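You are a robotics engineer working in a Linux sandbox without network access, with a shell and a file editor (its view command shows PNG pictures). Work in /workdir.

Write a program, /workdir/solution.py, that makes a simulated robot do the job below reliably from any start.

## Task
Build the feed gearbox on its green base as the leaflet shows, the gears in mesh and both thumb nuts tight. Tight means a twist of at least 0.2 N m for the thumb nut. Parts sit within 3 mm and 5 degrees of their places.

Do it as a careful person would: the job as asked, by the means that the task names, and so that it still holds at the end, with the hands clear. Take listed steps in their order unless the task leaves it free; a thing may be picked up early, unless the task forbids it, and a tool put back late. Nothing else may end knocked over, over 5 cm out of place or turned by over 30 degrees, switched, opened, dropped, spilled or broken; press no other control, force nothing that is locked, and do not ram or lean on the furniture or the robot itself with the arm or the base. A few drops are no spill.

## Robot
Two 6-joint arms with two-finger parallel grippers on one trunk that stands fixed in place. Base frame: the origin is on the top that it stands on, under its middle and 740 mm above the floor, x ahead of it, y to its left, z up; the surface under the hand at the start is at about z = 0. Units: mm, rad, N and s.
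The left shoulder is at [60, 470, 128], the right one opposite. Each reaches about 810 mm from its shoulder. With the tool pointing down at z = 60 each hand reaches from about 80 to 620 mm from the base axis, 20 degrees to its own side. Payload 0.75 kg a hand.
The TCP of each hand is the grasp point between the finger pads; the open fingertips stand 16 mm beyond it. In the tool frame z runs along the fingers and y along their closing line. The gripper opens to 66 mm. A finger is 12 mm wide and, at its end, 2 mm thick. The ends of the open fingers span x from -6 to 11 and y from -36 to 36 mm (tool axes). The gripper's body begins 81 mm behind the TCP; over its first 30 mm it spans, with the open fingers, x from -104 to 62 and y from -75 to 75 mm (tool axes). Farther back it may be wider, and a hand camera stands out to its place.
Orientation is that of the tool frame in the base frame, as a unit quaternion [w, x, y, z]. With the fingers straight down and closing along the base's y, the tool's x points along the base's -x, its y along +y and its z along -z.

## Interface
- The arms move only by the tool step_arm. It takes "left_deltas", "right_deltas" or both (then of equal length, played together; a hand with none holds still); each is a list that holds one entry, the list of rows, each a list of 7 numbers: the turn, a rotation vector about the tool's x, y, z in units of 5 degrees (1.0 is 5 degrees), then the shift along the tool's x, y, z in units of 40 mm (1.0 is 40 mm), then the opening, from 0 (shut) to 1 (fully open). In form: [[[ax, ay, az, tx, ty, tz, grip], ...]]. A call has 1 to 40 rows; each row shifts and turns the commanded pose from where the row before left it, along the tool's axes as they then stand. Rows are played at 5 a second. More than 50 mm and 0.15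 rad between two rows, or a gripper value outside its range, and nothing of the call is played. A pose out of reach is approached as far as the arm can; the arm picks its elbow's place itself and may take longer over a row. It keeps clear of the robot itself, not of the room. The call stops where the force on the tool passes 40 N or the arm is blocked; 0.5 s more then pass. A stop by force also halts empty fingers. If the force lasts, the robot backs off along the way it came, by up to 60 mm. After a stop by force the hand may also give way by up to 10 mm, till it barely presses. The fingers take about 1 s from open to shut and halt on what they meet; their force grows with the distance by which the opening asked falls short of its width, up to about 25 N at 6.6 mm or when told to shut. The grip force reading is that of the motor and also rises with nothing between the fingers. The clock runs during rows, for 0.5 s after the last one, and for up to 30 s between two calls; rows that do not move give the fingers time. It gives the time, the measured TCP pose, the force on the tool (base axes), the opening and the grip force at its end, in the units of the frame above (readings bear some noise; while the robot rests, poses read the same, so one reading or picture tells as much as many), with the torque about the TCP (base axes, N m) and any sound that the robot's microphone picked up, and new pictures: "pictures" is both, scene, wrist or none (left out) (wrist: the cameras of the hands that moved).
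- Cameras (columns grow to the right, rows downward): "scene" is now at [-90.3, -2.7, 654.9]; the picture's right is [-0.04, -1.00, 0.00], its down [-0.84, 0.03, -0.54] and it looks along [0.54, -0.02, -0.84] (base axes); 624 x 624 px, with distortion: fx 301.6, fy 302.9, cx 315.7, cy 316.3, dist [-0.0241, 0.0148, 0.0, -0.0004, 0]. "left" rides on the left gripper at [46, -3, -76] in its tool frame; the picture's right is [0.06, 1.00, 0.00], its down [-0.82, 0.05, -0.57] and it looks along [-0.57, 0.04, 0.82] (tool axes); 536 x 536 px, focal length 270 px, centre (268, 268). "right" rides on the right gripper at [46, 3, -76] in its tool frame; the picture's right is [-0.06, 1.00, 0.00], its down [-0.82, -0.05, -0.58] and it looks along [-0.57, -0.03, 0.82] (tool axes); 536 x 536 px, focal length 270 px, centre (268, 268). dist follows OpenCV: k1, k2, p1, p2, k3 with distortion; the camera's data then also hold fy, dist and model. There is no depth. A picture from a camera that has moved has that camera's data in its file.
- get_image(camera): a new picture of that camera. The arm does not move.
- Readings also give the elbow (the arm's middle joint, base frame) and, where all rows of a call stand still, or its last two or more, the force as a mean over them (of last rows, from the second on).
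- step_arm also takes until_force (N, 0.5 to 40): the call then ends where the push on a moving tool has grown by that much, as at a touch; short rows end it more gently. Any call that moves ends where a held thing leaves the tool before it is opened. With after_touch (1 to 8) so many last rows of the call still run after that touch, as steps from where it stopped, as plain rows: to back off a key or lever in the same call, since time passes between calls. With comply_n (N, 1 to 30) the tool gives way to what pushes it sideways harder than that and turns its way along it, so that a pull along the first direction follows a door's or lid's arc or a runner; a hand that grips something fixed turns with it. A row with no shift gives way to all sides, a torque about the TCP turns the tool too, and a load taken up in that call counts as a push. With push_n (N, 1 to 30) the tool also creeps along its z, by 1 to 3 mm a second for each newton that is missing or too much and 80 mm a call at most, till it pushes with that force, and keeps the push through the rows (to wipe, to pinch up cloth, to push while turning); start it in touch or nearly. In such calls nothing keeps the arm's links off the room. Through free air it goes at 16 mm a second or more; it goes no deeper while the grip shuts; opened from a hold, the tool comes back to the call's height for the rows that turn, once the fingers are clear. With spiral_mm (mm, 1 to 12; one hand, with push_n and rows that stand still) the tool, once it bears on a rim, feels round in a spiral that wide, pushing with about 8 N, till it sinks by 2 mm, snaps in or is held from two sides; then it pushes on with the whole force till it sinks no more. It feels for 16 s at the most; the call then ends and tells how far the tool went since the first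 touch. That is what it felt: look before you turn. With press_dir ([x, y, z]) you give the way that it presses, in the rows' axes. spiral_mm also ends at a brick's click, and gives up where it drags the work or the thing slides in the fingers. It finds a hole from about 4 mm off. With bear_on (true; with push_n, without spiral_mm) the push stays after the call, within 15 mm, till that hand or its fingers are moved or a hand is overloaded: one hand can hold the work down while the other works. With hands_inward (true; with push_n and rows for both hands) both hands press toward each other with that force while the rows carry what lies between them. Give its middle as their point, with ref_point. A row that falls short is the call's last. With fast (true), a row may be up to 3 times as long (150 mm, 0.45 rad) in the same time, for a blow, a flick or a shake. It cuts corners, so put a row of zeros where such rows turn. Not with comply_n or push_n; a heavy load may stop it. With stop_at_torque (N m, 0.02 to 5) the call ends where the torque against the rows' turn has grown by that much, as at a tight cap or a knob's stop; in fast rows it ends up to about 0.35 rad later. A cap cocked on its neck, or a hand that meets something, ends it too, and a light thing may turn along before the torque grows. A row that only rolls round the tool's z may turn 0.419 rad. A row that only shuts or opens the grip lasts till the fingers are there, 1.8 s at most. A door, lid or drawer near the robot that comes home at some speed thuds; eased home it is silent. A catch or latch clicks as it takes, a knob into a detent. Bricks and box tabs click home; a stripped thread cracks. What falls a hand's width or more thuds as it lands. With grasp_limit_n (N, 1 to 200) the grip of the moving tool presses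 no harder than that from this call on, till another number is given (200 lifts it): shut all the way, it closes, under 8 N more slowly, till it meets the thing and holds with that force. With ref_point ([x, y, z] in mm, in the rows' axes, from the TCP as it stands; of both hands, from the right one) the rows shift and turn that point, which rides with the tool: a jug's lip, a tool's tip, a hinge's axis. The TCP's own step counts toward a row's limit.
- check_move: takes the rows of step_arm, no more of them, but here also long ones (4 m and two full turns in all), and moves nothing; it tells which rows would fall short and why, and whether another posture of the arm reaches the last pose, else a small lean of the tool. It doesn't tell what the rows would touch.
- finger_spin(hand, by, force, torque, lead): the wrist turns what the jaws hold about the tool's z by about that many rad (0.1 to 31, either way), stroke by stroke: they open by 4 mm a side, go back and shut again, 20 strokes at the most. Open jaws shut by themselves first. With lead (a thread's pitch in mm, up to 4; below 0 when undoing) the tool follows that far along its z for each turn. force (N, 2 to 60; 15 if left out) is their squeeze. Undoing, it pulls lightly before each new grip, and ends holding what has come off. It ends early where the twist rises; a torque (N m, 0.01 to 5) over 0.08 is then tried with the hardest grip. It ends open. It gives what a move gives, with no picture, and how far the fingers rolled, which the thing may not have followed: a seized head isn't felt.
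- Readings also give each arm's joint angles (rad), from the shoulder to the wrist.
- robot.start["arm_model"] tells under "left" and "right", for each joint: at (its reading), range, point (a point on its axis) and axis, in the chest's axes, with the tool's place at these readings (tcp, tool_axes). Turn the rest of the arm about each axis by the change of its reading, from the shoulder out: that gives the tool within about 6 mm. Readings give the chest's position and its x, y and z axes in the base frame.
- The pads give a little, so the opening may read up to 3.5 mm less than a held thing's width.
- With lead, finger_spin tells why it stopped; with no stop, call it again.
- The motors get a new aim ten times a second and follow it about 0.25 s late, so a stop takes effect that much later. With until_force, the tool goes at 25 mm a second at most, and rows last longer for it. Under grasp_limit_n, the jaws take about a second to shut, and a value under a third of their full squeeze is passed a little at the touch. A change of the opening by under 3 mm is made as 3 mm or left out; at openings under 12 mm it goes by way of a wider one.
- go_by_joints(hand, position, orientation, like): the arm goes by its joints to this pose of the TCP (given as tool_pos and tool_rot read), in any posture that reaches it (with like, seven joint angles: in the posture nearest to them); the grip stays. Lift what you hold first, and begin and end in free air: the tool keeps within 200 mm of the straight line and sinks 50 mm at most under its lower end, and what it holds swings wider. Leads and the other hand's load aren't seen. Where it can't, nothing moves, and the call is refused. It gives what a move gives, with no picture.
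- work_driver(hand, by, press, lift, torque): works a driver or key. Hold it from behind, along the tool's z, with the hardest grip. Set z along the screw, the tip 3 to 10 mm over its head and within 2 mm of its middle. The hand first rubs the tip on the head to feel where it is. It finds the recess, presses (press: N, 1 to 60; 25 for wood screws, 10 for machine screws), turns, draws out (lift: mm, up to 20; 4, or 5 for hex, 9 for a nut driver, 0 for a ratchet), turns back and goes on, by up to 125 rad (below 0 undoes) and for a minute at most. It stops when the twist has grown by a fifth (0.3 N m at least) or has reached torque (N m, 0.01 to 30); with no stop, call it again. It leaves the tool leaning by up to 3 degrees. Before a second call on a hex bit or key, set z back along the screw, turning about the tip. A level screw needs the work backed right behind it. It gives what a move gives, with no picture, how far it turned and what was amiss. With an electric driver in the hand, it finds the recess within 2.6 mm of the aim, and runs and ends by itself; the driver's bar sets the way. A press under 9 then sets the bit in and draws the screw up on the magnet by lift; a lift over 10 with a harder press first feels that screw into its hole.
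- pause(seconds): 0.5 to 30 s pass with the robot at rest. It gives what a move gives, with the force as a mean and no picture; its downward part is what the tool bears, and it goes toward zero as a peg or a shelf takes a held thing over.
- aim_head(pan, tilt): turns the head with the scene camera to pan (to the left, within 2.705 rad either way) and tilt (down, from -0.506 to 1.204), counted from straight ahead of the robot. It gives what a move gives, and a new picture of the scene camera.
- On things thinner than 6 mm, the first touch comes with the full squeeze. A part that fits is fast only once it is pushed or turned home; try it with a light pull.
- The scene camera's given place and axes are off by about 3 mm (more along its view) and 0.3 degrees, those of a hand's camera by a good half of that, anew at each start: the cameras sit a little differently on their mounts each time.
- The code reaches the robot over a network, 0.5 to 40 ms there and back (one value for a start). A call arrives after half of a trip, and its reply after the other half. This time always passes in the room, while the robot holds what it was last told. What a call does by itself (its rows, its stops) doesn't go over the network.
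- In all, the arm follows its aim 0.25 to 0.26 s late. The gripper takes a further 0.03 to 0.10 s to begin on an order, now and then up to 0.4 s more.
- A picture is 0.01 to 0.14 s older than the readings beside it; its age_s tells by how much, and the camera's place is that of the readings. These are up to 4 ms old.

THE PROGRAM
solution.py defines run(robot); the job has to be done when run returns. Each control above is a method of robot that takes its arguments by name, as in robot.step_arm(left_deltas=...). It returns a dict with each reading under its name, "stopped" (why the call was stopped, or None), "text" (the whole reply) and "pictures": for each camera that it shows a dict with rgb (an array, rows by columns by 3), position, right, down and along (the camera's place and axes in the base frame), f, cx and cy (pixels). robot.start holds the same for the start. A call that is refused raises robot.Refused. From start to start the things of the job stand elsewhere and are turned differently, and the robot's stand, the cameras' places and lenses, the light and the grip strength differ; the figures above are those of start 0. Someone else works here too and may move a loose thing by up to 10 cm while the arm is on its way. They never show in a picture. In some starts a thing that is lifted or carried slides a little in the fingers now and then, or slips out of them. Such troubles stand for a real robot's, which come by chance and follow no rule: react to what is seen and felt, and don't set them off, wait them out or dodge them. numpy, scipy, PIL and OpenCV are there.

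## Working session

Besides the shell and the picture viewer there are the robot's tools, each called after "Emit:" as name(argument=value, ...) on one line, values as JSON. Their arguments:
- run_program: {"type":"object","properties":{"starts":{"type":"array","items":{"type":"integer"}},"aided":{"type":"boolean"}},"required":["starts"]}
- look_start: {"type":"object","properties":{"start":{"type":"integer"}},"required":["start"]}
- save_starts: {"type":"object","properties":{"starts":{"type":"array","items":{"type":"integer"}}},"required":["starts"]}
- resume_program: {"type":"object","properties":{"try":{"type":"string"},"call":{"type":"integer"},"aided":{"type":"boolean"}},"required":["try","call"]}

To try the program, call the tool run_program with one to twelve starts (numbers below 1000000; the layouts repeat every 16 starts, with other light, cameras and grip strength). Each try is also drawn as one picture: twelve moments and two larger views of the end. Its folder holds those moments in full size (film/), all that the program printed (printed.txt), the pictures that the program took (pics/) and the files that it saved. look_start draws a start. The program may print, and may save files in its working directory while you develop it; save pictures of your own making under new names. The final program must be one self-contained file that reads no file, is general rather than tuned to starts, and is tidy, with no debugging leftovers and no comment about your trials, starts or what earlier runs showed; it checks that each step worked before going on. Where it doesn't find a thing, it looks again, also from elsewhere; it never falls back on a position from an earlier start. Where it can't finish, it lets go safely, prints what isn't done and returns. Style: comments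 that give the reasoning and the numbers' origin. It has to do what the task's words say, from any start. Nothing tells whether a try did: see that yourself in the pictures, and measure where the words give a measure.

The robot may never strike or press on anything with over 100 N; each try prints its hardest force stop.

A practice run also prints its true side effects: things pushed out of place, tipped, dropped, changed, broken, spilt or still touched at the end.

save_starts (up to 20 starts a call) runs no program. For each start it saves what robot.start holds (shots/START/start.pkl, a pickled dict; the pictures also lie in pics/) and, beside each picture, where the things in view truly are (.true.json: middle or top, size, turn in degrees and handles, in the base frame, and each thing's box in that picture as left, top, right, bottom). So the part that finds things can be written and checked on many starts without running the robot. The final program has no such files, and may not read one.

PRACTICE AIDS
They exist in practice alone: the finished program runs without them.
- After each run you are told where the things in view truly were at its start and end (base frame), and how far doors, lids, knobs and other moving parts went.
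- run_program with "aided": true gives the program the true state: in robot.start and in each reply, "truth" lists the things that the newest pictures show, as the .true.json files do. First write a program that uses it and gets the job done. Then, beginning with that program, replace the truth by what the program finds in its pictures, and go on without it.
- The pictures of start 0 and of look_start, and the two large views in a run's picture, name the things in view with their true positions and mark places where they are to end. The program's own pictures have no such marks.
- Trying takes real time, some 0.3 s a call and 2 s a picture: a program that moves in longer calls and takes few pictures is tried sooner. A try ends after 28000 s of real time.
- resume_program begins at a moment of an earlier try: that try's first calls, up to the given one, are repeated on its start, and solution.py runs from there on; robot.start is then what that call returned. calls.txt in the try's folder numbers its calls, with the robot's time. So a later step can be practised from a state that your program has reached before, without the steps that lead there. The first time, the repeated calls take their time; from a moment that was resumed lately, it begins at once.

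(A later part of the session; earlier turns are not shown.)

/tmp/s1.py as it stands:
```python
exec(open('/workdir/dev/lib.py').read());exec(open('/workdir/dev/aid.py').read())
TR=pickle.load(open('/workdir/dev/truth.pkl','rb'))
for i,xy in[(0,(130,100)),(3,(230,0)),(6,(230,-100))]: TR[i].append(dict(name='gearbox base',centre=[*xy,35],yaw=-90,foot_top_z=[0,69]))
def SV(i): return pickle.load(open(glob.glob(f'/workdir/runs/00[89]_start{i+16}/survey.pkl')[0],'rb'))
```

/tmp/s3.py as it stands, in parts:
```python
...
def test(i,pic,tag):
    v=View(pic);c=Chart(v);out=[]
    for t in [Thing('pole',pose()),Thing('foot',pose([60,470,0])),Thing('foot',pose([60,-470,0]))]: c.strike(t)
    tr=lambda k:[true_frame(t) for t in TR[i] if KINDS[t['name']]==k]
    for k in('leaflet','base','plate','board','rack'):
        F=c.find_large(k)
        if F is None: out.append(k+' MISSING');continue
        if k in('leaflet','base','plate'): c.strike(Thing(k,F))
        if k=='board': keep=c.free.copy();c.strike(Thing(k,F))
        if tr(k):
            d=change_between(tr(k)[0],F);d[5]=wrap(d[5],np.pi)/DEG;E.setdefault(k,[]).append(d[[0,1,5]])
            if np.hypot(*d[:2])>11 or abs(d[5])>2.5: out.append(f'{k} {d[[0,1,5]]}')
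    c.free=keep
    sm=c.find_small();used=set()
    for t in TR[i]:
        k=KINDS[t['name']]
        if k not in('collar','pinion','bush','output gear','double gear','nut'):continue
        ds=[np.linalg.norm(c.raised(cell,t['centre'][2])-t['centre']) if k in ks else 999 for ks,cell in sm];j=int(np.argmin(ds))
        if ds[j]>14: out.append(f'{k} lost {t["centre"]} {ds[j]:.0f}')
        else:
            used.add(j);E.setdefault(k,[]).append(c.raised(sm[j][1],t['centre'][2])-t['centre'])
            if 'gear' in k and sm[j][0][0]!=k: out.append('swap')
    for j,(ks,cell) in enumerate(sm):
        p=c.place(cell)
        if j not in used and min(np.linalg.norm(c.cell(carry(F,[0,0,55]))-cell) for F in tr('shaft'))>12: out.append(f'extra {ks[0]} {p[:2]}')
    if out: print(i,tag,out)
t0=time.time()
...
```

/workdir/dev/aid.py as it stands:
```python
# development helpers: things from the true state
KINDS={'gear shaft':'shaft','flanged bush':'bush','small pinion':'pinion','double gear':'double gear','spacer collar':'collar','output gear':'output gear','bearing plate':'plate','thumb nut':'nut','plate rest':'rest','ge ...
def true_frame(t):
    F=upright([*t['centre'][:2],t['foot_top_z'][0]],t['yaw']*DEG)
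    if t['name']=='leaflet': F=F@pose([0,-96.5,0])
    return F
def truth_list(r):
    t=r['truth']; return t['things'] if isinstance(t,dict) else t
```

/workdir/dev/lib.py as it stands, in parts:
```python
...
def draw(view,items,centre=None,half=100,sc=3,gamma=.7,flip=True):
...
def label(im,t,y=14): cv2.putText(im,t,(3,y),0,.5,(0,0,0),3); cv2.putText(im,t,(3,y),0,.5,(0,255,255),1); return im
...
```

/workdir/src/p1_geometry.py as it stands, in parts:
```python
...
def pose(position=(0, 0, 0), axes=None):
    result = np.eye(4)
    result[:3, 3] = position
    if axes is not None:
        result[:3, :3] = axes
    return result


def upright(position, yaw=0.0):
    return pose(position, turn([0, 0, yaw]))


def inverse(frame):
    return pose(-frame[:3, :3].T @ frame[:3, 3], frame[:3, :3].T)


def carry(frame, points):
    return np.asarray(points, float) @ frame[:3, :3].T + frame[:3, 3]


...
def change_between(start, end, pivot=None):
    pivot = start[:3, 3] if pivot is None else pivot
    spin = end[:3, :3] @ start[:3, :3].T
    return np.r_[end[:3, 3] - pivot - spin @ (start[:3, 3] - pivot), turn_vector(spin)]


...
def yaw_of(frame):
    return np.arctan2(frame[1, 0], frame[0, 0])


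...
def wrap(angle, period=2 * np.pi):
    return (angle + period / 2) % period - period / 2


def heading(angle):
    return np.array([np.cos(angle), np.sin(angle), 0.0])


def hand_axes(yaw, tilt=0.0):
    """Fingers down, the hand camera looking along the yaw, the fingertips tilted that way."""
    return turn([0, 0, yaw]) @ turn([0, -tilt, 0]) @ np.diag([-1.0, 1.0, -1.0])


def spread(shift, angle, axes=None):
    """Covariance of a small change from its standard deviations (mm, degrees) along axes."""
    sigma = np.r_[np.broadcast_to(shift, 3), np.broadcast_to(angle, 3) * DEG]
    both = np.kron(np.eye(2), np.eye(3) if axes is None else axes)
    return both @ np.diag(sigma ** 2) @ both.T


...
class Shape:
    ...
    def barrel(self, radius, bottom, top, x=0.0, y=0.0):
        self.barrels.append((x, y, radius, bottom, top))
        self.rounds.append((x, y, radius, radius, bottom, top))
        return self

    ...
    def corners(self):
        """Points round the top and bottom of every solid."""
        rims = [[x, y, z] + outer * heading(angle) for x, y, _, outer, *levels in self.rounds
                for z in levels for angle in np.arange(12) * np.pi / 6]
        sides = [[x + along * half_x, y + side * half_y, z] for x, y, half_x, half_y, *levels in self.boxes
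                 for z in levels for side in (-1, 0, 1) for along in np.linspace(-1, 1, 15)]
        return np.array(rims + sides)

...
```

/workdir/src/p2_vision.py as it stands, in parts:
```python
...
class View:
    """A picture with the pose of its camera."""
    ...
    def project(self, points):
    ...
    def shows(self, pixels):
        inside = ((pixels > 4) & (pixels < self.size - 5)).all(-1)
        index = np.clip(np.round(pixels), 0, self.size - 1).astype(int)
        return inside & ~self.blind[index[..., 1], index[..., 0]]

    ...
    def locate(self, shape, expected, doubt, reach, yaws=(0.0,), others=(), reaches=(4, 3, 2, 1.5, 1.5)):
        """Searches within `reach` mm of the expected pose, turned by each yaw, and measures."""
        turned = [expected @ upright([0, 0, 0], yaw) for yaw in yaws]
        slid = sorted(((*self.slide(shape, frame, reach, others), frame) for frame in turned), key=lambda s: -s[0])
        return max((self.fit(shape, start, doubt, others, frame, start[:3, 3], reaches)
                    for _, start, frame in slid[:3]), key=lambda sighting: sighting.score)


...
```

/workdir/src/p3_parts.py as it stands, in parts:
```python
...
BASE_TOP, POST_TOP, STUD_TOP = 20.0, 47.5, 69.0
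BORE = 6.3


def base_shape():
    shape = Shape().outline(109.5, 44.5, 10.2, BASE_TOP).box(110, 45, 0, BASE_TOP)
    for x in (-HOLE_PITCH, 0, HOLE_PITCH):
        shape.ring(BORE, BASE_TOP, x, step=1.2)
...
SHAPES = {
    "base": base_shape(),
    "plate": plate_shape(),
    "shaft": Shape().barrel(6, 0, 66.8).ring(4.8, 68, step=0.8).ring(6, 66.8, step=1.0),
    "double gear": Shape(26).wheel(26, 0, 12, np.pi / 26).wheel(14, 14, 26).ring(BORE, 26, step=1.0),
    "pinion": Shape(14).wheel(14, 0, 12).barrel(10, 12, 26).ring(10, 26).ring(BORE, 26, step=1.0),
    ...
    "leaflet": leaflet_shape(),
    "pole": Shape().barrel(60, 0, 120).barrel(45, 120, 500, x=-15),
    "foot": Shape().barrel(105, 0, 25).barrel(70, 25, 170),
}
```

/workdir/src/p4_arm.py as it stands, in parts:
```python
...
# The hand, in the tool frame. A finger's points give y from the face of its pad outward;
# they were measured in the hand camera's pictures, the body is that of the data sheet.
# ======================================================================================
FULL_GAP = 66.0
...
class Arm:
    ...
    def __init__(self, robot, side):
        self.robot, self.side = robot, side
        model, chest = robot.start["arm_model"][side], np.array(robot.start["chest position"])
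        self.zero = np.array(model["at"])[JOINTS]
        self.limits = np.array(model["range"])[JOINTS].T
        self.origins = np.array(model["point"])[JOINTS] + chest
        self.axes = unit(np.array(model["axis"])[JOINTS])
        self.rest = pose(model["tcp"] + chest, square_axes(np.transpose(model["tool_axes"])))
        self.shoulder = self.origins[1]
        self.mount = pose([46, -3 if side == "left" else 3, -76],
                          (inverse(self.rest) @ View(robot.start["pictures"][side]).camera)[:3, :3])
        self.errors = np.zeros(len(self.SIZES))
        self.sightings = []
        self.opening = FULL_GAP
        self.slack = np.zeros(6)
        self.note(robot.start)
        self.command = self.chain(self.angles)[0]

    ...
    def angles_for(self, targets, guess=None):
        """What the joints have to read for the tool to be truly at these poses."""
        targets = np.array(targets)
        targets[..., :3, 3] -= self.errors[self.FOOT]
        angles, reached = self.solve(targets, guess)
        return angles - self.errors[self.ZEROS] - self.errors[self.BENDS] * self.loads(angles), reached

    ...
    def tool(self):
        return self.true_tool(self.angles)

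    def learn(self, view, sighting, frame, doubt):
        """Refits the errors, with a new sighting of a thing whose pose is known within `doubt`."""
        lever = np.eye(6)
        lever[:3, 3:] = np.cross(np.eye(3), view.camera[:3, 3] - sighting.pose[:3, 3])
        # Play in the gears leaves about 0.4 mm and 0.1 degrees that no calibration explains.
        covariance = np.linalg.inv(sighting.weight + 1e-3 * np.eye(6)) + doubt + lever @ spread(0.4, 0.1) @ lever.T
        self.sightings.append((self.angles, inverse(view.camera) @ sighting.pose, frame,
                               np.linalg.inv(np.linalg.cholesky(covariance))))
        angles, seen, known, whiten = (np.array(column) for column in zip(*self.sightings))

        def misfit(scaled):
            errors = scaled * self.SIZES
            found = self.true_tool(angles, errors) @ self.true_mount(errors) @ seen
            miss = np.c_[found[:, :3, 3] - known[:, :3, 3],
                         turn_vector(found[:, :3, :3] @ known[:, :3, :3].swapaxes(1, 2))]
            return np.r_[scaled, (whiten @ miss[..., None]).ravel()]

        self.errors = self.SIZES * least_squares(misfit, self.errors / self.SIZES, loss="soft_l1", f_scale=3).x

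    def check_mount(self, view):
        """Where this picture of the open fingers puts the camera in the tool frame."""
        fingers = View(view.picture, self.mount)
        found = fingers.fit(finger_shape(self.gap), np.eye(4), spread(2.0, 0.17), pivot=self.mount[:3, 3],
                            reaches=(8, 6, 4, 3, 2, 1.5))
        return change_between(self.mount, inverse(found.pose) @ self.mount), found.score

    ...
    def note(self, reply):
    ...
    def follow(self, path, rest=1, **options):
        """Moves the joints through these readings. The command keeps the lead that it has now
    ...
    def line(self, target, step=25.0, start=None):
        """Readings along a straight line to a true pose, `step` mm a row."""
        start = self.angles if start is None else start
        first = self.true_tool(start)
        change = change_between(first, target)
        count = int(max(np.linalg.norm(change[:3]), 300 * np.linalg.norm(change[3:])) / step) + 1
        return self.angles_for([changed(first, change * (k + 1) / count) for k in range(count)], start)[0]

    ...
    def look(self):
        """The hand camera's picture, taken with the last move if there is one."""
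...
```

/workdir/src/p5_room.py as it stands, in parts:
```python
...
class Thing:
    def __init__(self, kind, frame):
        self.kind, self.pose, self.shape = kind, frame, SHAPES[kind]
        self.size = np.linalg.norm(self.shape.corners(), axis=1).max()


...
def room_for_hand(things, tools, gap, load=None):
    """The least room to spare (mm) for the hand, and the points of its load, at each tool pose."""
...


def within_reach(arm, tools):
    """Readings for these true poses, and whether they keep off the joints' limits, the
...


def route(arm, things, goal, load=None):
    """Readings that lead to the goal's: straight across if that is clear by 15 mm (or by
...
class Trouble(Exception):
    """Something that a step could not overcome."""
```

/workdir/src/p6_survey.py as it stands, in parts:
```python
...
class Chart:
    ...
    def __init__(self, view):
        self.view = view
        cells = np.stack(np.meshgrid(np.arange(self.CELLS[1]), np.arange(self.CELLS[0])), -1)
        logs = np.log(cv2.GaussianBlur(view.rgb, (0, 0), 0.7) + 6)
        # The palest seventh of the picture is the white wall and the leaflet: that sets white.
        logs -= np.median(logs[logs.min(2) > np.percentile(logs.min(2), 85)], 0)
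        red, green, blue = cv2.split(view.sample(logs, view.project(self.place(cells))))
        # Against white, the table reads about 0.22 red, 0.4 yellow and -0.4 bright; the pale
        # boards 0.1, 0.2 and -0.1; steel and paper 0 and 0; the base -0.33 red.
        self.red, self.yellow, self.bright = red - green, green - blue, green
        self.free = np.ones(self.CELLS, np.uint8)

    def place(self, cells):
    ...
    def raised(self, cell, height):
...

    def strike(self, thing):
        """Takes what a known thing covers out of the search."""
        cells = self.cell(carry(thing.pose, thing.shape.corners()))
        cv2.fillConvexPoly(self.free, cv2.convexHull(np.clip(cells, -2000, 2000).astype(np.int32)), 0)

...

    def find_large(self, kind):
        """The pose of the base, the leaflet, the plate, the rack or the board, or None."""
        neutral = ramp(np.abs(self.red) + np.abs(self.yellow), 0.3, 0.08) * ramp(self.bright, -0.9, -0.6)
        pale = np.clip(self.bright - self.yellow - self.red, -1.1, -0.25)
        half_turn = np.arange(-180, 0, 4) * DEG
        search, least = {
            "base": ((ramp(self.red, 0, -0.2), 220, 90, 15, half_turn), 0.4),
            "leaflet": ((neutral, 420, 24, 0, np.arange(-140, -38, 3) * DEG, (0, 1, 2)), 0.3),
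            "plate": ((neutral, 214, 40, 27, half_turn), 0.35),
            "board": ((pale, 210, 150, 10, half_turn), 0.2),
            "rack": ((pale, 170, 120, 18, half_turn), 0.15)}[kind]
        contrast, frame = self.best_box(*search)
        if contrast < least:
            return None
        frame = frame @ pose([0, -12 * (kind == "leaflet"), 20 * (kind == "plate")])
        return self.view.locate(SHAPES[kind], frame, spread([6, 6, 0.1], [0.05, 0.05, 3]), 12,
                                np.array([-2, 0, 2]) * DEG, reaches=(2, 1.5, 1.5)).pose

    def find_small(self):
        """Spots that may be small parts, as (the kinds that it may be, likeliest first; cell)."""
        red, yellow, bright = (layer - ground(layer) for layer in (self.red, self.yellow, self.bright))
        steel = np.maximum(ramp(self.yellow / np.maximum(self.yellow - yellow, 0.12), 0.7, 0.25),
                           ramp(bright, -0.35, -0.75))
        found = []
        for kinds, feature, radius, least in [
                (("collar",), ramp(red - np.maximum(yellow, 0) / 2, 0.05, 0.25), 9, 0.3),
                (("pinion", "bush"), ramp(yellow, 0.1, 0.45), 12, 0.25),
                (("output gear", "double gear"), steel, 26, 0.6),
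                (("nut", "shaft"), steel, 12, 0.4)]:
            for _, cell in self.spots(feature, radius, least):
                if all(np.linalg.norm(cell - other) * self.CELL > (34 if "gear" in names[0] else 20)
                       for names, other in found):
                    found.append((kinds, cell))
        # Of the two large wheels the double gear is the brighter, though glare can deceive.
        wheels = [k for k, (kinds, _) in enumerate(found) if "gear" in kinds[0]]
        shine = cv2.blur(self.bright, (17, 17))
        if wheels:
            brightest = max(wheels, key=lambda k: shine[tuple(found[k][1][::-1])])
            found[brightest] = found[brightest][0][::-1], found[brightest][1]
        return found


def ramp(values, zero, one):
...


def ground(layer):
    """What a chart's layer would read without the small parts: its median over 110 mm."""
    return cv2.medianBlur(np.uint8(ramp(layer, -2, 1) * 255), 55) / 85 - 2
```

```bash
cd /workdir; python3 - <<'EOF'
s=open('/workdir/src/p3_parts.py').read()
s=s.replace('''Shape().barrel(60, 0, 120).barrel(45, 120, 500, x=-15)''','''Shape().barrel(58, 0, 45).barrel(45, 45, 130, -5).barrel(40, 130, 260, -35).barrel(40, 260, 400, -65)''')
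s=s.replace('''Shape().barrel(105, 0, 25).barrel(70, 25, 170)''','''Shape().barrel(108, 0, 20).barrel(70, 20, 170).box(90, 70, 0, 70, x=-110)''')
open('/workdir/src/p3_parts.py','w').write(s)
s=open('/workdir/src/p6_survey.py').read()
s=s.replace('''        cv2.fillConvexPoly(self.free, cv2.convexHull(np.clip(cells, -2000, 2000).astype(np.int32)), 0)''','''        hull = cv2.convexHull(np.clip(cells, -2000, 2000).astype(np.int32))
        cv2.polylines(cv2.fillConvexPoly(self.free, hull, 0), [hull], True, 0, 5)''')
s=s.replace('''ramp(self.yellow / np.maximum(self.yellow - yellow, 0.12), 0.7, 0.25),
                           ramp(bright, -0.35, -0.75))''','''ramp(self.yellow + self.red, 0.16, 0.06), ramp(bright, -0.4, -0.8))''')
open('/workdir/src/p6_survey.py','w').write(s)
EOF
sed -i 's/    if out: print(i,tag,out)/    if out: print(i,tag,len(out),out[:4])/' /tmp/s3.py; python3 /tmp/s3.py | cut -c1-200 | tail -48
```

```text
0 2 1 ['extra collar [194.  64.]']
0 3 2 ['extra collar [68. 38.]', 'extra collar [194.  50.]']
1 1 3 ['extra collar [292.  14.]', 'extra collar [292.  46.]', 'extra collar [290. -22.]']
1 2 3 ['extra collar [288.   8.]', 'extra collar [290.  48.]', 'extra collar [288. -16.]']
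1 3 3 ['extra collar [294.  10.]', 'extra collar [294.  46.]', 'extra collar [292. -20.]']
2 1 2 ['extra collar [300.  70.]', 'extra collar [300.  94.]']
2 2 1 ['extra collar [300.  78.]']
2 3 2 ['extra collar [300.  60.]', 'extra collar [300.  86.]']
3 1 1 ['extra collar [292.  72.]']
3 2 2 ['extra collar [294.  70.]', 'extra collar [294.  38.]']
3 3 1 ['extra collar [292.  70.]']
4 1 3 ['extra pinion [438. 120.]', 'extra pinion [426.  18.]', 'extra pinion [434.  74.]']
4 2 4 ['extra pinion [428.  16.]', 'extra pinion [430.  38.]', 'extra pinion [438. 118.]', 'extra pinion [434.  70.]']
4 3 3 ['extra pinion [428.  36.]', 'extra pinion [436. 122.]', 'extra pinion [430.  70.]']
6 1 3 ['extra collar [296. -42.]', 'extra pinion [ 400. -112.]', 'extra pinion [ 184. -462.]']
6 2 3 ['extra collar [296. -40.]', 'extra pinion [398. -98.]', 'extra pinion [ 184. -464.]']
6 3 4 ['extra collar [298. -44.]', 'extra collar [ 404. -196.]', 'extra pinion [ 400. -112.]', 'extra pinion [ 182. -460.]']
7 1 2 ['bush lost [110.0, 194.0, 30.0] 52', 'extra collar [294. -48.]']
7 2 2 ['extra collar [294. -36.]', 'extra collar [294. -64.]']
7 3 2 ['bush lost [110.0, 194.0, 30.0] 53', 'extra collar [294. -54.]']
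8 3 1 ['bush lost [121.0, 194.0, 30.0] 58']
9 1 1 ['extra collar [294. 108.]']
9 3 1 ['extra collar [294. 106.]']
11 1 1 ['extra collar [288.  58.]']
11 2 1 ['extra collar [290.  56.]']
11 3 1 ['extra collar [290.  52.]']
12 1 2 ['extra collar [298.   6.]', 'extra collar [294. -70.]']
12 2 3 ['extra collar [298.  -4.]', 'extra collar [294. -34.]', 'extra collar [294. -70.]']
12 3 2 ['extra collar [298.   0.]', 'extra collar [292. -68.]']
13 2 1 ['extra pinion [216. 248.]']
14 1 6 ['bush lost [131.0, 115.0, 30.0] 56', 'swap', 'swap', 'extra collar [294. -96.]']
14 2 5 ['swap', 'swap', 'extra collar [294. -96.]', 'extra collar [ 292. -132.]']
14 3 6 ['bush lost [131.0, 115.0, 30.0] 55', 'swap', 'swap', 'extra collar [294. -94.]']
15 1 3 ['extra collar [244.  98.]', 'extra collar [244.  74.]', 'extra collar [244.  10.]']
15 2 4 ['extra collar [244.  52.]', 'extra collar [246.  98.]', 'extra collar [246.  22.]', 'extra collar [246.  -4.]']
15 3 3 ['extra collar [244. 106.]', 'extra collar [244.  -2.]', 'extra collar [244.  40.]']
0.44819140434265137
leaflet [ 2.57  0.43 -0.06] [1.81 2.55 0.24]
base [ 0.03 -0.39 -0.01] [2.65 2.51 0.24]
plate [-1.48 -0.43  0.05] [2.92 2.63 0.29]
board [-0.82 -0.17 -0.01] [2.7  3.   0.36]
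rack [-1.18 -0.87  0.04] [3.05 2.71 0.32]
bush [0.52 0.13 0.  ] [3.38 3.08 0.  ]
pinion [-4.85  1.4  -0.  ] [3.81 3.65 0.  ]
double gear [-2.83  1.06  0.  ] [2.91 3.08 0.  ]
collar [-0.1  -0.93 -0.  ] [3.   3.09 0.  ]
output gear [-1.7  0.3  0. ] [2.99 2.87 0.  ]
nut [-0.55 -0.85 -0.  ] [3.21 3.17 0.  ]
```

```bash
cd /workdir; python3 - <<'EOF'
s=open('/workdir/src/p6_survey.py').read()
s=s.replace('''        red, yellow, bright = (layer - ground(layer) for layer in (self.red, self.yellow, self.bright))
''','''        red, yellow, bright = (layer - self.ground(layer) for layer in (self.red, self.yellow, self.bright))
''')
s=s[:s.index('\n\ndef ground(')]
s=s.replace('''    def find_large(self, kind):
        """The pose of the base, the leaflet, the plate, the rack or the board, or None."""''','''    def ground(self, layer):
        """What the table would read without the small parts: its median over 110 mm."""
        usual = np.median(layer[self.free > 0])
        levels = np.uint8(ramp(np.where(self.free, layer, usual), -2, 1) * 255)
        return np.maximum(cv2.medianBlur(levels, 55) / 85 - 2, usual - 0.1)

    def find_large(self, kind):
        """The rough pose of the base, the leaflet, the plate, the rack or the board, or None."""''')
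s=s.replace('''        frame = frame @ pose([0, -12 * (kind == "leaflet"), 20 * (kind == "plate")])
        return self.view.locate(SHAPES[kind], frame, spread([6, 6, 0.1], [0.05, 0.05, 3]), 12,
                                np.array([-2, 0, 2]) * DEG, reaches=(2, 1.5, 1.5)).pose
''','''        return frame @ pose([0, -12 * (kind == "leaflet"), REST_TOP * (kind == "plate")])

    def measure(self, kind, rough):
        return self.view.locate(SHAPES[kind], rough, spread([6, 6, 0.1], [0.05, 0.05, 3]), 12,
                                np.array([-2, 0, 2]) * DEG, reaches=(2, 1.5, 1.5))

    def yellowest(self, points):
        cells = np.clip(self.cell(points).astype(int), 0, np.array(self.CELLS[::-1]) - 1)
        return ndimage.maximum_filter(cv2.blur(self.yellow, (3, 3)), 7)[cells[:, 1], cells[:, 0]].mean()
''')
s=s.replace("        self.free = np.ones(self.CELLS, np.uint8)\n","        self.free = np.uint8(view.shows(view.project(self.place(cells))))\n")
open('/workdir/src/p6_survey.py','w').write(s)
s=open('/workdir/src/p3_parts.py').read()
s=s.replace('''BORE = 6.3
''','''BORE = 6.3
REST_TOP, RACK_TOP, BOARD_TOP = 20.0, 20.0, 10.0
# The rack holds the shafts in one row, 16 mm deep, and the bushes stand in another.
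SLOTS = [(kind, (x, y, z)) for kind, y, z in [("shaft", 32, 4), ("bush", -32, RACK_TOP)] for x in (-56, 0, 56)]
LABEL = np.array([[x, -39.0, BASE_TOP] for x in (-20, 0, 20)])
''')
open('/workdir/src/p3_parts.py','w').write(s)
s=open('/workdir/src/p5_room.py').read()
s=s.replace('''    def __init__(self, kind, frame):
        self.kind, self.pose, self.shape = kind, frame, SHAPES[kind]
''','''    def __init__(self, kind, frame, kinds=None):
        self.kind, self.pose, self.shape = kind, frame, SHAPES[kind]
        self.kinds = kinds or (kind,)       # what it may be, as long as no hand camera has seen it
''')
open('/workdir/src/p5_room.py','w').write(s)
EOF
cat > src/p7_bench.py <<'EOF'


# ======================================================================================
# The bench: both arms, and all that is known about the things on the table.
# ======================================================================================

class Bench:
    def __init__(self, robot):
        self.robot = robot
        self.arms = [Arm(robot, "left"), Arm(robot, "right")]
        self.robot_parts = [Thing("pole", pose())] + [Thing("foot", pose(arm.shoulder * [1, 1, 0])) for arm in self.arms]
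        self.large = {}         # base, leaflet, rack, board, the plate and its rest
        self.loose = []         # small parts that are not built in
        self.fitted = []        # parts on the base
        self.slots = list(SLOTS)    # places in the rack that have not been found empty
        self.identified = []    # loose parts that a hand camera has seen, and spots where it saw none

    @property
    def base(self):
        return self.large["base"]

    def things(self, *without):
        everything = self.robot_parts + list(self.large.values()) + self.loose + self.fitted
        return [thing for thing in everything if thing not in without]

    def near(self, point, *without):
        """The things about a point that may hide edges, as (shape, pose)."""
        return [(thing.shape, thing.pose) for thing in self.things(*without, *self.robot_parts)
                if np.linalg.norm(thing.pose[:3, 3] - point) < 140]

    def travel(self, arm, target, load=None, **options):
        goal, reached = arm.angles_for(target)
        if not reached:
            raise Trouble(f"the {arm.side} hand can't reach its goal")
        if arm.follow(route(arm, self.things(), goal, load), **options)["stopped"]:
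            raise Trouble(f"the {arm.side} arm was stopped on its way: {arm.reply['stopped']}")

    def park(self, arm):
        """Folds the arm ahead of its own foot, clear of the other arm and the head camera's view."""
        berth, here = (pose(arm.shoulder * [1, 1, 0] + 230 * heading(bearing) + 215 * UP, hand_axes(bearing))
                       for bearing in (0.0, arm.bearing(arm.tool[:3, 3])))
        if np.linalg.norm(arm.tool[:3, 3] - berth[:3, 3]) > 60:
            # Before the first survey nothing is known, so the hand draws in before it swings.
            for target in [berth] if self.large else [here, berth]:
                self.travel(arm, target)

    # ---------------------------------------------------------------- the survey

    def survey(self, pan=0.0, tilt=1.0):
        """Looks over the whole table and renews what is known about everything not built in."""
        for arm in self.arms:
            self.park(arm)
        chart = Chart(View(self.robot.aim_head(pan=pan, tilt=tilt)["pictures"]["scene"]))
        for thing in self.robot_parts:
            chart.strike(thing)
        for kind in ("leaflet", "base", "plate"):
            if kind != "plate" or all(thing.kind != "plate" for thing in self.fitted):
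                self.renew(chart, kind)
            if kind in self.large:
                chart.strike(self.large[kind])
        if "plate" in self.large and self.large["plate"].pose[2, 3] > REST_TOP - 5:
            self.large["rest"] = Thing("rest", self.large["plate"].pose @ pose([0, 0, -REST_TOP]))
        bare = chart.free.copy()
        for kind in ("board", "rack"):
            self.renew(chart, kind)
            if kind in self.large:
                chart.strike(self.large[kind])
        chart.free = bare
        rack = self.large.get("rack")
        self.loose = [Thing(kind, rack.pose @ pose(place)) for kind, place in self.slots if rack]
        for thing in self.loose + self.fitted:
            chart.strike(thing)
        for kinds, cell in chart.find_small():
            self.loose += self.interpret(chart, kinds, cell)

    def renew(self, chart, kind):
        """Keeps a large thing's pose while its edges are still there, else searches for it."""
        known = self.large.get(kind)
        if known:
            check = chart.measure(kind, known.pose)
            if check.score > 0.6 * known.score:
                return
        rough = chart.find_large(kind)
        if rough is None:
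            return
        sighting = chart.measure(kind, rough)
        either = [sighting.pose, sighting.pose @ upright([0, 0, 0], np.pi)]
        # The base's yellow label and the rack's brass bushes tell which way round they stand.
        marks = {"base": LABEL, "rack": [place for name, place in SLOTS if name == "bush"]}.get(kind)
        if known or marks is None:
            frame = min(either, key=lambda f: abs(wrap(yaw_of(f) - yaw_of(known.pose if known else rough))))
        else:
            frame = max(either, key=lambda f: chart.yellowest(carry(f, marks)))
        if not known or sighting.score > check.score + 0.1:
            self.large[kind] = Thing(kind, frame)
            self.large[kind].score = sighting.score

    def interpret(self, chart, kinds, cell):
        """The thing that a spot of the chart stands for, if any."""
        middle = SHAPES[kinds[0]].corners()[:, 2].max() * 0.6
        level = self.support(chart.raised(cell, middle))
        place = chart.raised(cell, level + middle) - middle * UP
        for thing in self.identified:
            if np.linalg.norm(chart.cell(carry(thing.pose, [0, 0, middle])) - cell) * chart.CELL < 12:
                return [thing] if thing.kinds else []
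        return [Thing(kinds[0], pose(place), kinds)]

    def support(self, point, margin=0.0):
        """The height of what a small part at this point would stand on."""
        for kind, top in [("base", BASE_TOP), ("rack", RACK_TOP), ("board", BOARD_TOP)]:
            if kind in self.large:
                thing = self.large[kind]
                if thing.shape.distance(carry(inverse(thing.pose), [[point[0], point[1], top / 2]]))[0] < margin:
                    return top
        return 0.0

    # ---------------------------------------------------------------- calibration

    def calibrate(self, arm, wanted=6):
        """The readings are off by degrees, mostly through the joints' zeros. Pictures of the
        base from postures as unlike as possible tell those errors; the fingers tell the mount's."""
        centre = carry(self.base.pose, [0, 0, BASE_TOP])
        mounts, taken = [], []
        for _ in range(2 * wanted):
            # The first pictures are taken from afar, where the errors can't make the hand touch.
            far = len(arm.sightings) < 2
            tools = np.array([aimed(arm, centre, arm.bearing(centre) + yaw * DEG, tilt * DEG, distance)
                              for yaw in range(-120, 121, 15) for tilt in (-15, 0, 15, 30)
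                              for distance in ([320, 360] if far else [230, 270])])
            angles, good = within_reach(arm, tools)
            good &= room_for_hand(self.things(), tools, FULL_GAP) > (30 if far else 20)
            # The fingers hide least of the base where it lies across the picture.
            merit = np.abs(tools[:, :3, 1] @ self.base.pose[:3, 0]) * (2 if far else 0.3)
            if taken:
                merit += np.linalg.norm((angles[:, None] - taken) * [1, 2, 2, 1, 1, 0.5], axis=2).min(1)
            choice = np.where(good, merit, -1).argmax()
            if not good[choice]:
                break
            self.travel(arm, tools[choice], pictures="wrist")
            taken.append(angles[choice])
            view = arm.look()
            change, score = arm.check_mount(view)
            mounts += [change] if score > 0.5 else []
            starts = [self.base.pose, Chart(view).find_large("base")]
            sighting = max((view.fit(self.base.shape, upright(start[:3, 3] + lift * UP, self.base_yaw(start)),
                                     spread(40, 8), reaches=(12, 9, 6, 4, 3, 2, 1.5, 1.5))
                            for start in starts if start is not None for lift in (-12, 0, 12)), key=lambda s: s.score)
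            trace(f"calibrate {arm.side}", view, [(self.base.shape, sighting.pose)], sighting.score,
                  change_between(self.base.pose, sighting.pose) * [1, 1, 1, 57, 57, 57], change[:3], score)
            if sighting.score > 0.55:
                arm.learn(view, sighting, self.base.pose, spread(0.1, 0.02))
            if len(arm.sightings) == wanted:
                break
        if len(arm.sightings) < 3 or not mounts:
            raise Trouble(f"the {arm.side} hand's camera could not make out the base")
        arm.set_mount(np.median(mounts, 0))
        self.park(arm)

    def base_yaw(self, frame):
        return yaw_of(self.base.pose) + wrap(yaw_of(frame) - yaw_of(self.base.pose), np.pi)


def aimed(arm, point, yaw, tilt, distance):
    """A tool pose whose camera sees the point at this distance, in the strip of its picture
    that the fingers leave free, which lies 12 degrees from the tool's axis."""
    axes = hand_axes(yaw, tilt)
    return pose(point - axes @ (arm.mount[:3, 3] + distance * np.array([-np.sin(0.21), 0, np.cos(0.21)])), axes)
EOF
python3 - <<'EOF'
s=open('/workdir/src/p4_arm.py').read()
s=s.replace('''                               np.linalg.inv(np.linalg.cholesky(covariance))))
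        angles, seen''','''                               np.linalg.inv(np.linalg.cholesky(covariance))))
        self.refit()

    def refit(self):
        angles, seen''')
s=s.replace("errors = scaled * self.SIZES","errors = self.usual + scaled * self.sizes")
s=s.replace('''        self.errors = self.SIZES * least_squares(misfit, self.errors / self.SIZES, loss="soft_l1", f_scale=3).x
''','''        start = (self.errors - self.usual) / self.sizes
        self.errors = self.usual + self.sizes * least_squares(misfit, start, loss="soft_l1", f_scale=3).x

    def set_mount(self, change):
        self.usual[self.MOUNT], self.sizes[self.MOUNT] = change, np.r_[[0.4] * 3, [0.15 * DEG] * 3]
        self.refit()
''')
s=s.replace('''        self.errors = np.zeros(len(self.SIZES))
''','''        self.usual, self.sizes = np.zeros(len(self.SIZES)), self.SIZES.copy()
        self.errors = self.usual.copy()
''')
open('/workdir/src/p4_arm.py','w').write(s)
EOF
cat > dev/tr.py <<'EOF'
# development tracing (stripped from the final build)
_N=[0];LOG=[];_T0=time.time();SAVE=True
def trace(tag,view=None,items=(),*vals):
    _N[0]+=1
    txt=' '.join(f'{v:.2f}' if isinstance(v,(float,np.floating)) else str(v) for v in vals)
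    open('trace.txt','a').write(f'{_N[0]:03d} c{CALLS[0]} {tag} {txt}\n')
    if view is not None and SAVE:
        os.makedirs('tr',exist_ok=True)
        cv2.imwrite(f'tr/{_N[0]:03d}.jpg',label(draw(view,items,sc=2),f'{_N[0]} {tag}'),[1,88])
        pickle.dump(dict(tag=tag,picture=view.picture,camera=view.camera,blind=np.packbits(view.blind),items=[(next((k for k,s in SHAPES.items() if s is it[0]),None),it[1]) for it in items],truth=TRUTH[0]),open(f'tr/{_N[0]:03d}.pkl','wb'))
CALLS=[0];TRUTH=[None]
class Spy:
    def __init__(s,robot): s._r=robot;s.start=robot.start;s.Refused=robot.Refused
    def __getattr__(s,n):
        f=getattr(s._r,n)
        def g(**k):
            r=f(**k);CALLS[0]+=1
            if r.get('truth'): TRUTH[0]=r['truth']
            return r
        return g
def loadtr(f):
    d=pickle.load(open(f,'rb'));v=View(d['picture'],d['camera']);v.blind=np.unpackbits(d['blind'])[:v.blind.size].reshape(v.blind.shape)>0;return v,d
EOF
cat > solution.py <<'EOF'
for f in('lib','aid','tr'): exec(open(f'/workdir/dev/{f}.py').read())
def run(robot):
    robot=Spy(robot);b=Bench(robot);b.survey();data=[]
    trace('things',None,(),[(t.kind,t.pose[:3,3].round().tolist()) for t in b.loose])
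    rng=np.random.default_rng(0)
    for a in b.arms:
        b.calibrate(a); trace('errors',None,(),a.errors[:6]/DEG,a.errors[6:12]*1e3,a.errors[12:18],a.errors[18:]/DEG)
        for t in [b.base]*5+[b.large['plate']]*2+[x for x in b.loose if x.kind not in('shaft',)]*2:
            c=t.pose[:3,3]+15*UP
            tools=np.array([aimed(a,c,a.bearing(c)+y*DEG,ti*DEG,190 if t.kind in('base','plate') else 160) for y in range(-150,151,30) for ti in(-15,0,0,0,15,30)])
            q,ok=within_reach(a,tools);ok&=room_for_hand(b.things(),tools,66)>15
            if not ok.any(): continue
            T=tools[rng.choice(np.flatnonzero(ok))]
            b.travel(a,T);e0=change_between(T,a.tool)
            a.follow(a.line(T),pictures='wrist');e1=change_between(T,a.tool)
            v=a.look();data.append(dict(side=a.side,kind=t.kind,pose=t.pose,angles=a.angles,picture=v.picture,camera=v.camera,gap=a.gap,slack=a.slack,e0=e0,e1=e1))
        b.park(a)
    pickle.dump(dict(data=data,start=robot.start,arms={a.side:(a.errors,a.usual,a.sizes,a.sightings) for a in b.arms},base=b.base.pose),open('cal.pkl','wb'))
    print(time.time()-_T0)
EOF
cat > dev/dry.py <<'EOF'
exec(open('/tmp/s1.py').read());exec(open('/workdir/dev/tr.py').read());SAVE=False
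for i in range(16):
    sv=SV(i)
    class R:
        start=sv[0]
        def aim_head(pan,tilt): return sv[1]
    b=Bench(R)
    for a in b.arms: a.note(sv[1])
    b.survey()
    from collections import Counter
    print(i,dict(Counter(t.kind for t in b.loose)),{k:round(yaw_of(t.pose)/DEG) for k,t in b.large.items()})
EOF
python3 dev/dry.py | sed "s/'//g"
```

```text
0 {shaft: 3, bush: 3, collar: 1, pinion: 1, output gear: 1, double gear: 1, nut: 2} {leaflet: -89, base: -90, plate: -93, rest: -93, board: -90, rack: -94}
1 {shaft: 3, bush: 3, collar: 1, pinion: 1, double gear: 1, output gear: 1, nut: 3} {leaflet: -98, base: -90, plate: -112, rest: -112, board: -92, rack: -62}
2 {shaft: 3, bush: 3, collar: 1, pinion: 1, output gear: 1, double gear: 1, nut: 2} {leaflet: -104, base: -89, plate: -109, rest: -109, board: -94, rack: -125}
3 {shaft: 3, bush: 3, collar: 1, pinion: 1, output gear: 1, double gear: 1, nut: 2} {leaflet: -94, base: -90, plate: -83, rest: -83, board: -92, rack: -59}
4 {shaft: 3, bush: 3, collar: 1, pinion: 1, output gear: 1, double gear: 1, nut: 2} {leaflet: -96, base: -90, plate: -96, rest: -96, board: -90, rack: -70}
5 {shaft: 3, bush: 3, collar: 1, pinion: 1, double gear: 1, output gear: 1, nut: 3} {leaflet: -90, base: -90, plate: -90, rest: -90, board: -90, rack: -85}
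6 {shaft: 3, bush: 3, collar: 1, pinion: 2, output gear: 1, double gear: 1, nut: 2} {leaflet: -91, base: -90, plate: -80, rest: -80, board: -90, rack: -92}
7 {shaft: 3, bush: 3, collar: 1, pinion: 1, double gear: 1, output gear: 1, nut: 3} {leaflet: -91, base: -90, plate: -100, rest: -100, board: -90, rack: -115}
8 {shaft: 3, bush: 3, collar: 1, pinion: 1, double gear: 1, output gear: 1, nut: 3} {leaflet: -100, base: -90, plate: -96, rest: -96, board: -91, rack: -78}
9 {shaft: 3, bush: 3, collar: 1, pinion: 1, double gear: 1, output gear: 1, nut: 3} {leaflet: -77, base: -90, plate: -69, rest: -69, board: -89, rack: -91}
10 {shaft: 3, bush: 3, collar: 1, pinion: 1, double gear: 1, output gear: 1, nut: 3} {leaflet: -98, base: -90, plate: -101, rest: -101, board: -90, rack: -77}
11 {shaft: 3, bush: 3, collar: 1, pinion: 1, output gear: 1, double gear: 1, nut: 3} {leaflet: -77, base: -90, plate: -83, rest: -83, board: -90, rack: -103}
12 {shaft: 3, bush: 3, collar: 1, pinion: 1, output gear: 1, double gear: 1, nut: 2} {leaflet: -87, base: -90, plate: -116, rest: -116, board: -104, rack: -67}
13 {shaft: 3, bush: 3, collar: 1, pinion: 1, output gear: 1, double gear: 1, nut: 2} {leaflet: -84, base: -90, plate: -79, rest: -79, board: -91, rack: -89}
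14 {shaft: 3, bush: 3, collar: 1, pinion: 1, double gear: 1, output gear: 1, nut: 2} {leaflet: -103, base: -90, plate: -112, rest: -112, board: -90, rack: -94}
15 {shaft: 3, bush: 3, collar: 1, pinion: 1, output gear: 1, double gear: 1, nut: 2} {leaflet: -86, base: -90, plate: -91, rest: -91, board: -92, rack: -121}
```

Emit:
run_program(starts=[17,20,21,27])

```text
start 17: the program crashed; ended at 101 s after 36 calls; force stops 0; side effects: none; picture: runs/010_start17/film.png
truly, at the start (base frame, mm): gear shaft middle [120.0, 312.0, 38.0], turned -63.0 degrees; flanged bush middle [64.0, 282.0, 30.0], turned -63.0 degrees; gear shaft middle [146.0, 262.0, 38.0], turned -63.0 degrees; flanged bush middle [89.0, 232.0, 30.0], turned -63.0 degrees; gear shaft middle [172.0, 212.0, 38.0], turned -63.0 degrees; flanged bush middle [115.0, 183.0, 30.0], turned -63.0 degrees; small pinion middle [315.0, -76.0, 13.0], turned 118.0 degrees; double gear middle [87.0, -241.0, 13.0], turned 165.0 degrees; spacer collar middle [201.0, -403.0, 7.0], turned -177.0 degrees; output gear middle [384.0, -289.0, 6.0], turned 33.0 degrees; bearing plate middle [359.0, 88.0, 25.0], turned -113.0 degrees; thumb nut middle [280.0, -209.0, 19.0], turned 171.0 degrees; thumb nut middle [246.0, -318.0, 19.0], turned -70.0 degrees; plate rest middle [359.0, 88.0, 10.0], turned -113.0 degrees; gear board middle [271.0, -253.0, 5.0], turned -92.0 degrees; gearbox base middle [230.0, 0.0, 35.0], turned -90.0 degrees
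truly, at the end (base frame, mm): flanged bush middle [64.0, 282.0, 30.0], turned -63.0 degrees; flanged bush middle [115.0, 183.0, 30.0], turned -63.0 degrees; small pinion middle [315.0, -76.0, 13.0], turned 118.0 degrees; double gear middle [87.0, -241.0, 13.0], turned 165.0 degrees; spacer collar middle [201.0, -403.0, 7.0], turned -177.0 degrees; output gear middle [384.0, -289.0, 6.0], turned 33.0 degrees; bearing plate middle [359.0, 88.0, 25.0], turned -113.0 degrees; thumb nut middle [280.0, -209.0, 19.0], turned 171.0 degrees; thumb nut middle [246.0, -318.0, 19.0], turned -70.0 degrees; gear board middle [271.0, -253.0, 5.0], turned -92.0 degrees; gearbox base middle [230.0, 0.0, 35.0], turned -90.0 degrees; plate rest middle [359.0, 88.0, 10.0], turned -113.0 degrees
Traceback (most recent call last):
  File "solution.py", line 14, in run
    b.travel(a,T);e0=change_between(T,a.tool)
    ~~~~~~~~^^^^^
  File "/workdir/src/p7_bench.py", line 35, in travel
    if arm.follow(route(arm, self.things(), goal, load), **options)["stopped"]:
                  ~~~~~^^^^^^^^^^^^^^^^^^^^^^^^^^^^^^^^
  File "/workdir/src/p5_room.py", line 66, in route
    raise Trouble(f"the {arm.side} hand has no clear way")
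<run_path>.Trouble: the left hand has no clear way

start 20: the program ran to its end; ended at 279 s after 93 calls; force stops 0; side effects: none; picture: runs/010_start20/film.png
truly, at the start (base frame, mm): gear shaft middle [320.0, 406.0, 38.0], turned -70.0 degrees; flanged bush middle [260.0, 384.0, 30.0], turned -70.0 degrees; gear shaft middle [339.0, 353.0, 38.0], turned -70.0 degrees; flanged bush middle [279.0, 331.0, 30.0], turned -70.0 degrees; gear shaft middle [358.0, 300.0, 38.0], turned -70.0 degrees; flanged bush middle [298.0, 279.0, 30.0], turned -70.0 degrees; small pinion middle [193.0, -246.0, 23.0], turned -95.0 degrees; double gear middle [407.0, -164.0, 13.0], turned 145.0 degrees; spacer collar middle [94.0, -102.0, 7.0], turned 20.0 degrees; output gear middle [393.0, -306.0, 6.0], turned -23.0 degrees; bearing plate middle [383.0, 56.0, 25.0], turned -95.0 degrees; thumb nut middle [274.0, -234.0, 19.0], turned 122.0 degrees; thumb nut middle [186.0, -169.0, 19.0], turned -155.0 degrees; gear board middle [260.0, -150.0, 5.0], turned -90.0 degrees; gearbox base middle [230.0, 100.0, 35.0], turned -90.0 degrees; plate rest middle [383.0, 56.0, 10.0], turned -95.0 degrees
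truly, at the end (base frame, mm): gear shaft middle [320.0, 406.0, 38.0], turned -70.0 degrees; flanged bush middle [260.0, 384.0, 30.0], turned -70.0 degrees; gear shaft middle [339.0, 353.0, 38.0], turned -70.0 degrees; flanged bush middle [279.0, 331.0, 30.0], turned -70.0 degrees; gear shaft middle [358.0, 300.0, 38.0], turned -70.0 degrees; flanged bush middle [298.0, 279.0, 30.0], turned -70.0 degrees; small pinion middle [193.0, -246.0, 23.0], turned -95.0 degrees; double gear middle [407.0, -164.0, 13.0], turned 145.0 degrees; spacer collar middle [94.0, -102.0, 7.0], turned 20.0 degrees; output gear middle [393.0, -306.0, 6.0], turned -23.0 degrees; bearing plate middle [383.0, 56.0, 25.0], turned -95.0 degrees; thumb nut middle [274.0, -234.0, 19.0], turned 122.0 degrees; thumb nut middle [186.0, -169.0, 19.0], turned -155.0 degrees; shaft board middle [309.0, 342.0, 10.0], turned -70.0 degrees; gear board middle [260.0, -150.0, 5.0], turned -90.0 degrees; leaflet middle [560.0, 185.0, 133.0], turned -96.0 degrees
185.63331532478333

start 21: the program ran to its end; ended at 325 s after 102 calls; force stops 0; side effects: none; picture: runs/010_start21/film.png
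truly, at the start (base frame, mm): gear shaft middle [288.0, 329.0, 38.0], turned -84.0 degrees; flanged bush middle [224.0, 323.0, 30.0], turned -84.0 degrees; gear shaft middle [293.0, 274.0, 38.0], turned -84.0 degrees; flanged bush middle [229.0, 268.0, 30.0], turned -84.0 degrees; gear shaft middle [298.0, 218.0, 38.0], turned -84.0 degrees; flanged bush middle [235.0, 212.0, 30.0], turned -84.0 degrees; small pinion middle [374.0, 204.0, 13.0], turned -109.0 degrees; double gear middle [72.0, -327.0, 13.0], turned -11.0 degrees; spacer collar middle [330.0, -269.0, 17.0], turned 139.0 degrees; output gear middle [75.0, -113.0, 6.0], turned 44.0 degrees; bearing plate middle [377.0, -6.0, 25.0], turned -90.0 degrees; thumb nut middle [448.0, -114.0, 9.0], turned -129.0 degrees; thumb nut middle [418.0, -292.0, 9.0], turned 136.0 degrees; plate rest middle [377.0, -6.0, 10.0], turned -90.0 degrees; shaft board middle [261.0, 271.0, 10.0], turned -84.0 degrees; gearbox base middle [230.0, 0.0, 35.0], turned -90.0 degrees
truly, at the end (base frame, mm): gear shaft middle [288.0, 329.0, 38.0], turned -84.0 degrees; flanged bush middle [224.0, 323.0, 30.0], turned -84.0 degrees; gear shaft middle [293.0, 274.0, 38.0], turned -84.0 degrees; flanged bush middle [229.0, 268.0, 30.0], turned -84.0 degrees; gear shaft middle [298.0, 218.0, 38.0], turned -84.0 degrees; flanged bush middle [235.0, 212.0, 30.0], turned -84.0 degrees; small pinion middle [374.0, 204.0, 13.0], turned -109.0 degrees; double gear middle [72.0, -327.0, 13.0], turned -11.0 degrees; spacer collar middle [330.0, -269.0, 17.0], turned 139.0 degrees; output gear middle [75.0, -113.0, 6.0], turned 44.0 degrees; bearing plate middle [377.0, -6.0, 25.0], turned -90.0 degrees; thumb nut middle [448.0,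 -114.0, 9.0], turned -129.0 degrees; thumb nut middle [418.0, -292.0, 9.0], turned 136.0 degrees; shaft board middle [261.0, 271.0, 10.0], turned -84.0 degrees; gear board middle [260.0, -250.0, 5.0], turned -90.0 degrees
215.49607372283936

start 27: the program crashed; ended at 25 s after 7 calls; force stops 0; side effects: none; picture: runs/010_start27/film.png
truly, at the start (base frame, mm): gear shaft middle [280.0, 317.0, 38.0], turned -103.0 degrees; flanged bush middle [217.0, 332.0, 30.0], turned -103.0 degrees; gear shaft middle [267.0, 263.0, 38.0], turned -103.0 degrees; flanged bush middle [205.0, 277.0, 30.0], turned -103.0 degrees; gear shaft middle [254.0, 208.0, 38.0], turned -103.0 degrees; flanged bush middle [192.0, 223.0, 30.0], turned -103.0 degrees; small pinion middle [377.0, -232.0, 13.0], turned 33.0 degrees; double gear middle [51.0, -224.0, 13.0], turned -12.0 degrees; spacer collar middle [35.0, -154.0, 7.0], turned 130.0 degrees; output gear middle [250.0, -275.0, 16.0], turned -99.0 degrees; bearing plate middle [346.0, -6.0, 25.0], turned -83.0 degrees; thumb nut middle [427.0, -317.0, 9.0], turned 115.0 degrees; thumb nut middle [247.0, -414.0, 9.0], turned 48.0 degrees; gearbox base middle [230.0, 0.0, 35.0], turned -90.0 degrees; plate rest middle [346.0, -6.0, 10.0], turned -83.0 degrees; gear board middle [260.0, -250.0, 5.0], turned -90.0 degrees
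truly, at the end (base frame, mm): gear shaft middle [254.0, 208.0, 38.0], turned -103.0 degrees; small pinion middle [377.0, -232.0, 13.0], turned 33.0 degrees; double gear middle [51.0, -224.0, 13.0], turned -12.0 degrees; spacer collar middle [35.0, -154.0, 7.0], turned 130.0 degrees; output gear middle [250.0, -275.0, 16.0], turned -99.0 degrees; bearing plate middle [346.0, -6.0, 25.0], turned -83.0 degrees; thumb nut middle [427.0, -317.0, 9.0], turned 115.0 degrees; thumb nut middle [247.0, -414.0, 9.0], turned 48.0 degrees; gearbox base middle [230.0, 0.0, 35.0], turned -90.0 degrees; shaft board middle [236.0, 270.0, 10.0], turned -103.0 degrees; gear board middle [260.0, -250.0, 5.0], turned -90.0 degrees; plate rest middle [346.0, -6.0, 10.0], turned -83.0 degrees
Traceback (most recent call last):
  File "solution.py", line 7, in run
    b.calibrate(a); trace('errors',None,(),a.errors[:6]/DEG,a.errors[6:12]*1e3,a.errors[12:18],a.errors[18:]/DEG)
    ~~~~~~~~~~~^^^
  File "/workdir/src/p7_bench.py", line 139, in calibrate
    self.travel(arm, tools[choice], pictures="wrist")
    ~~~~~~~~~~~^^^^^^^^^^^^^^^^^^^^^^^^^^^^^^^^^^^^^^
  File "/workdir/src/p7_bench.py", line 35, in travel
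    if arm.follow(route(arm, self.things(), goal, load), **options)["stopped"]:
                  ~~~~~^^^^^^^^^^^^^^^^^^^^^^^^^^^^^^^^
  File "/workdir/src/p5_room.py", line 66, in route
    raise Trouble(f"the {arm.side} hand has no clear way")
<run_path>.Trouble: the left hand has no clear way
```

```bash
cd /workdir; for s in 17 21; do cut -c1-230 runs/010_start$s/trace.txt | grep -v things; done; grep -h errors runs/010_start2[07]/trace.txt
```

```text
002 c6 calibrate left 0.89 [21.28  2.43  0.77  0.46 -4.32  3.94] [-0.2  -0.28 -1.87] 0.95
003 c7 calibrate left 0.84 [-1.22 -1.69  0.98 -0.37  0.33 -0.27] [-0.23 -0.48 -1.81] 0.93
004 c8 calibrate left 0.88 [ 1.81  0.62  0.14 -0.05  0.37 -0.13] [-0.24 -0.38 -1.9 ] 0.98
005 c9 calibrate left 0.87 [-2.02  0.73 -0.12  0.59  0.64 -0.5 ] [-0.16 -0.35 -2.  ] 0.89
006 c10 calibrate left 0.88 [ 0.09 -0.45  0.45 -0.21  0.19 -0.09] [-0.21 -0.25 -1.76] 0.94
007 c11 calibrate left 0.86 [-0.34  0.24 -1.74 -0.18 -0.09  0.25] [-0.1  -0.19 -1.93] 0.87
008 c12 errors [-2.13 -0.14 -0.65  4.53  1.05 -4.09] [-0.   -0.17  2.49  0.05  0.8  -0.  ] [-4.32 -2.83 -1.12 -0.76 -0.15 -1.53] [-0.2   0.22 -0.09]
002 c6 calibrate left 0.88 [21.05 -1.5   8.29  0.95 -4.14 -2.07] [-0.44 -0.12  1.03] 0.98
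003 c7 calibrate left 0.84 [-2.41  0.15 -0.4  -0.01  0.05  0.08] [-0.47 -0.21  1.12] 0.95
004 c8 calibrate left 0.88 [ 2.35 -0.53  1.28 -0.48 -0.11 -0.26] [-0.45  0.05  1.1 ] 0.91
005 c9 calibrate left 0.85 [-0.64  0.89  0.29  0.63  0.36 -0.08] [-0.38  0.02  0.99] 0.93
006 c10 calibrate left 0.89 [-0.88 -0.12 -0.22 -0.15  0.1   0.  ] [-0.44 -0.01  0.98] 0.95
007 c11 calibrate left 0.89 [ 0.04  0.21 -0.19 -0.08  0.02 -0.1 ] [-0.44 -0.1   1.04] 0.97
008 c12 errors [-1.54 -0.51  0.35  4.31  0.42  1.62] [-0.    0.32 -0.43  0.51 -0.68  0.  ] [-1.5   0.44 -1.26 -0.21 -0.17  1.11] [-0.15 -0.12 -0.21]
009 c52 calibrate right 0.87 [16.04 -1.92 -2.25 -1.54 -2.77  1.55] [0.06 0.   0.1 ] 0.96
010 c53 calibrate right 0.81 [ 1.51 -4.29 -5.49 -0.5   0.13 -0.28] [ 0.05 -0.07  0.18] 0.93
011 c54 calibrate right 0.85 [-1.45 -0.39 -0.3   0.27 -0.33 -0.07] [ 0.02 -0.16  0.16] 0.97
012 c55 calibrate right 0.85 [ 0.55  0.27  0.96 -0.33  0.34  0.44] [ 0.07 -0.25  0.07] 0.95
013 c56 calibrate right 0.83 [ 0.73 -0.75 -0.26  0.17 -0.04  0.01] [ 0.01 -0.06  0.12] 0.93
014 c57 calibrate right 0.82 [ 1.93  1.87  2.67  0.27  0.21 -0.54] [ 0.1  -0.06  0.04] 0.88
015 c58 errors [-0.6  -0.63  0.05  2.79 -0.06  1.94] [ 0.    0.61 -1.6   3.81  1.42  0.  ] [-1.32 -4.37 -0.44  0.11 -0.06  0.15] [-0.02 -0.01  0.01]
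008 c12 errors [ 0.51 -0.24 -0.08 -1.17 -2.35  2.76] [-0.   -0.03  0.83  4.18 -1.01 -0.  ] [-4.5   1.07 -1.52  0.52  1.03 -2.48] [-0.15  0.08  0.03]
015 c54 errors [ 0.54  0.16  0.85 -1.77 -2.11 -2.51] [-0.   -0.37 -1.5   0.48 -0.92 -0.  ] [-3.63  4.23 -0.91  0.07 -2.08 -0.93] [0.01 0.18 0.02]
```

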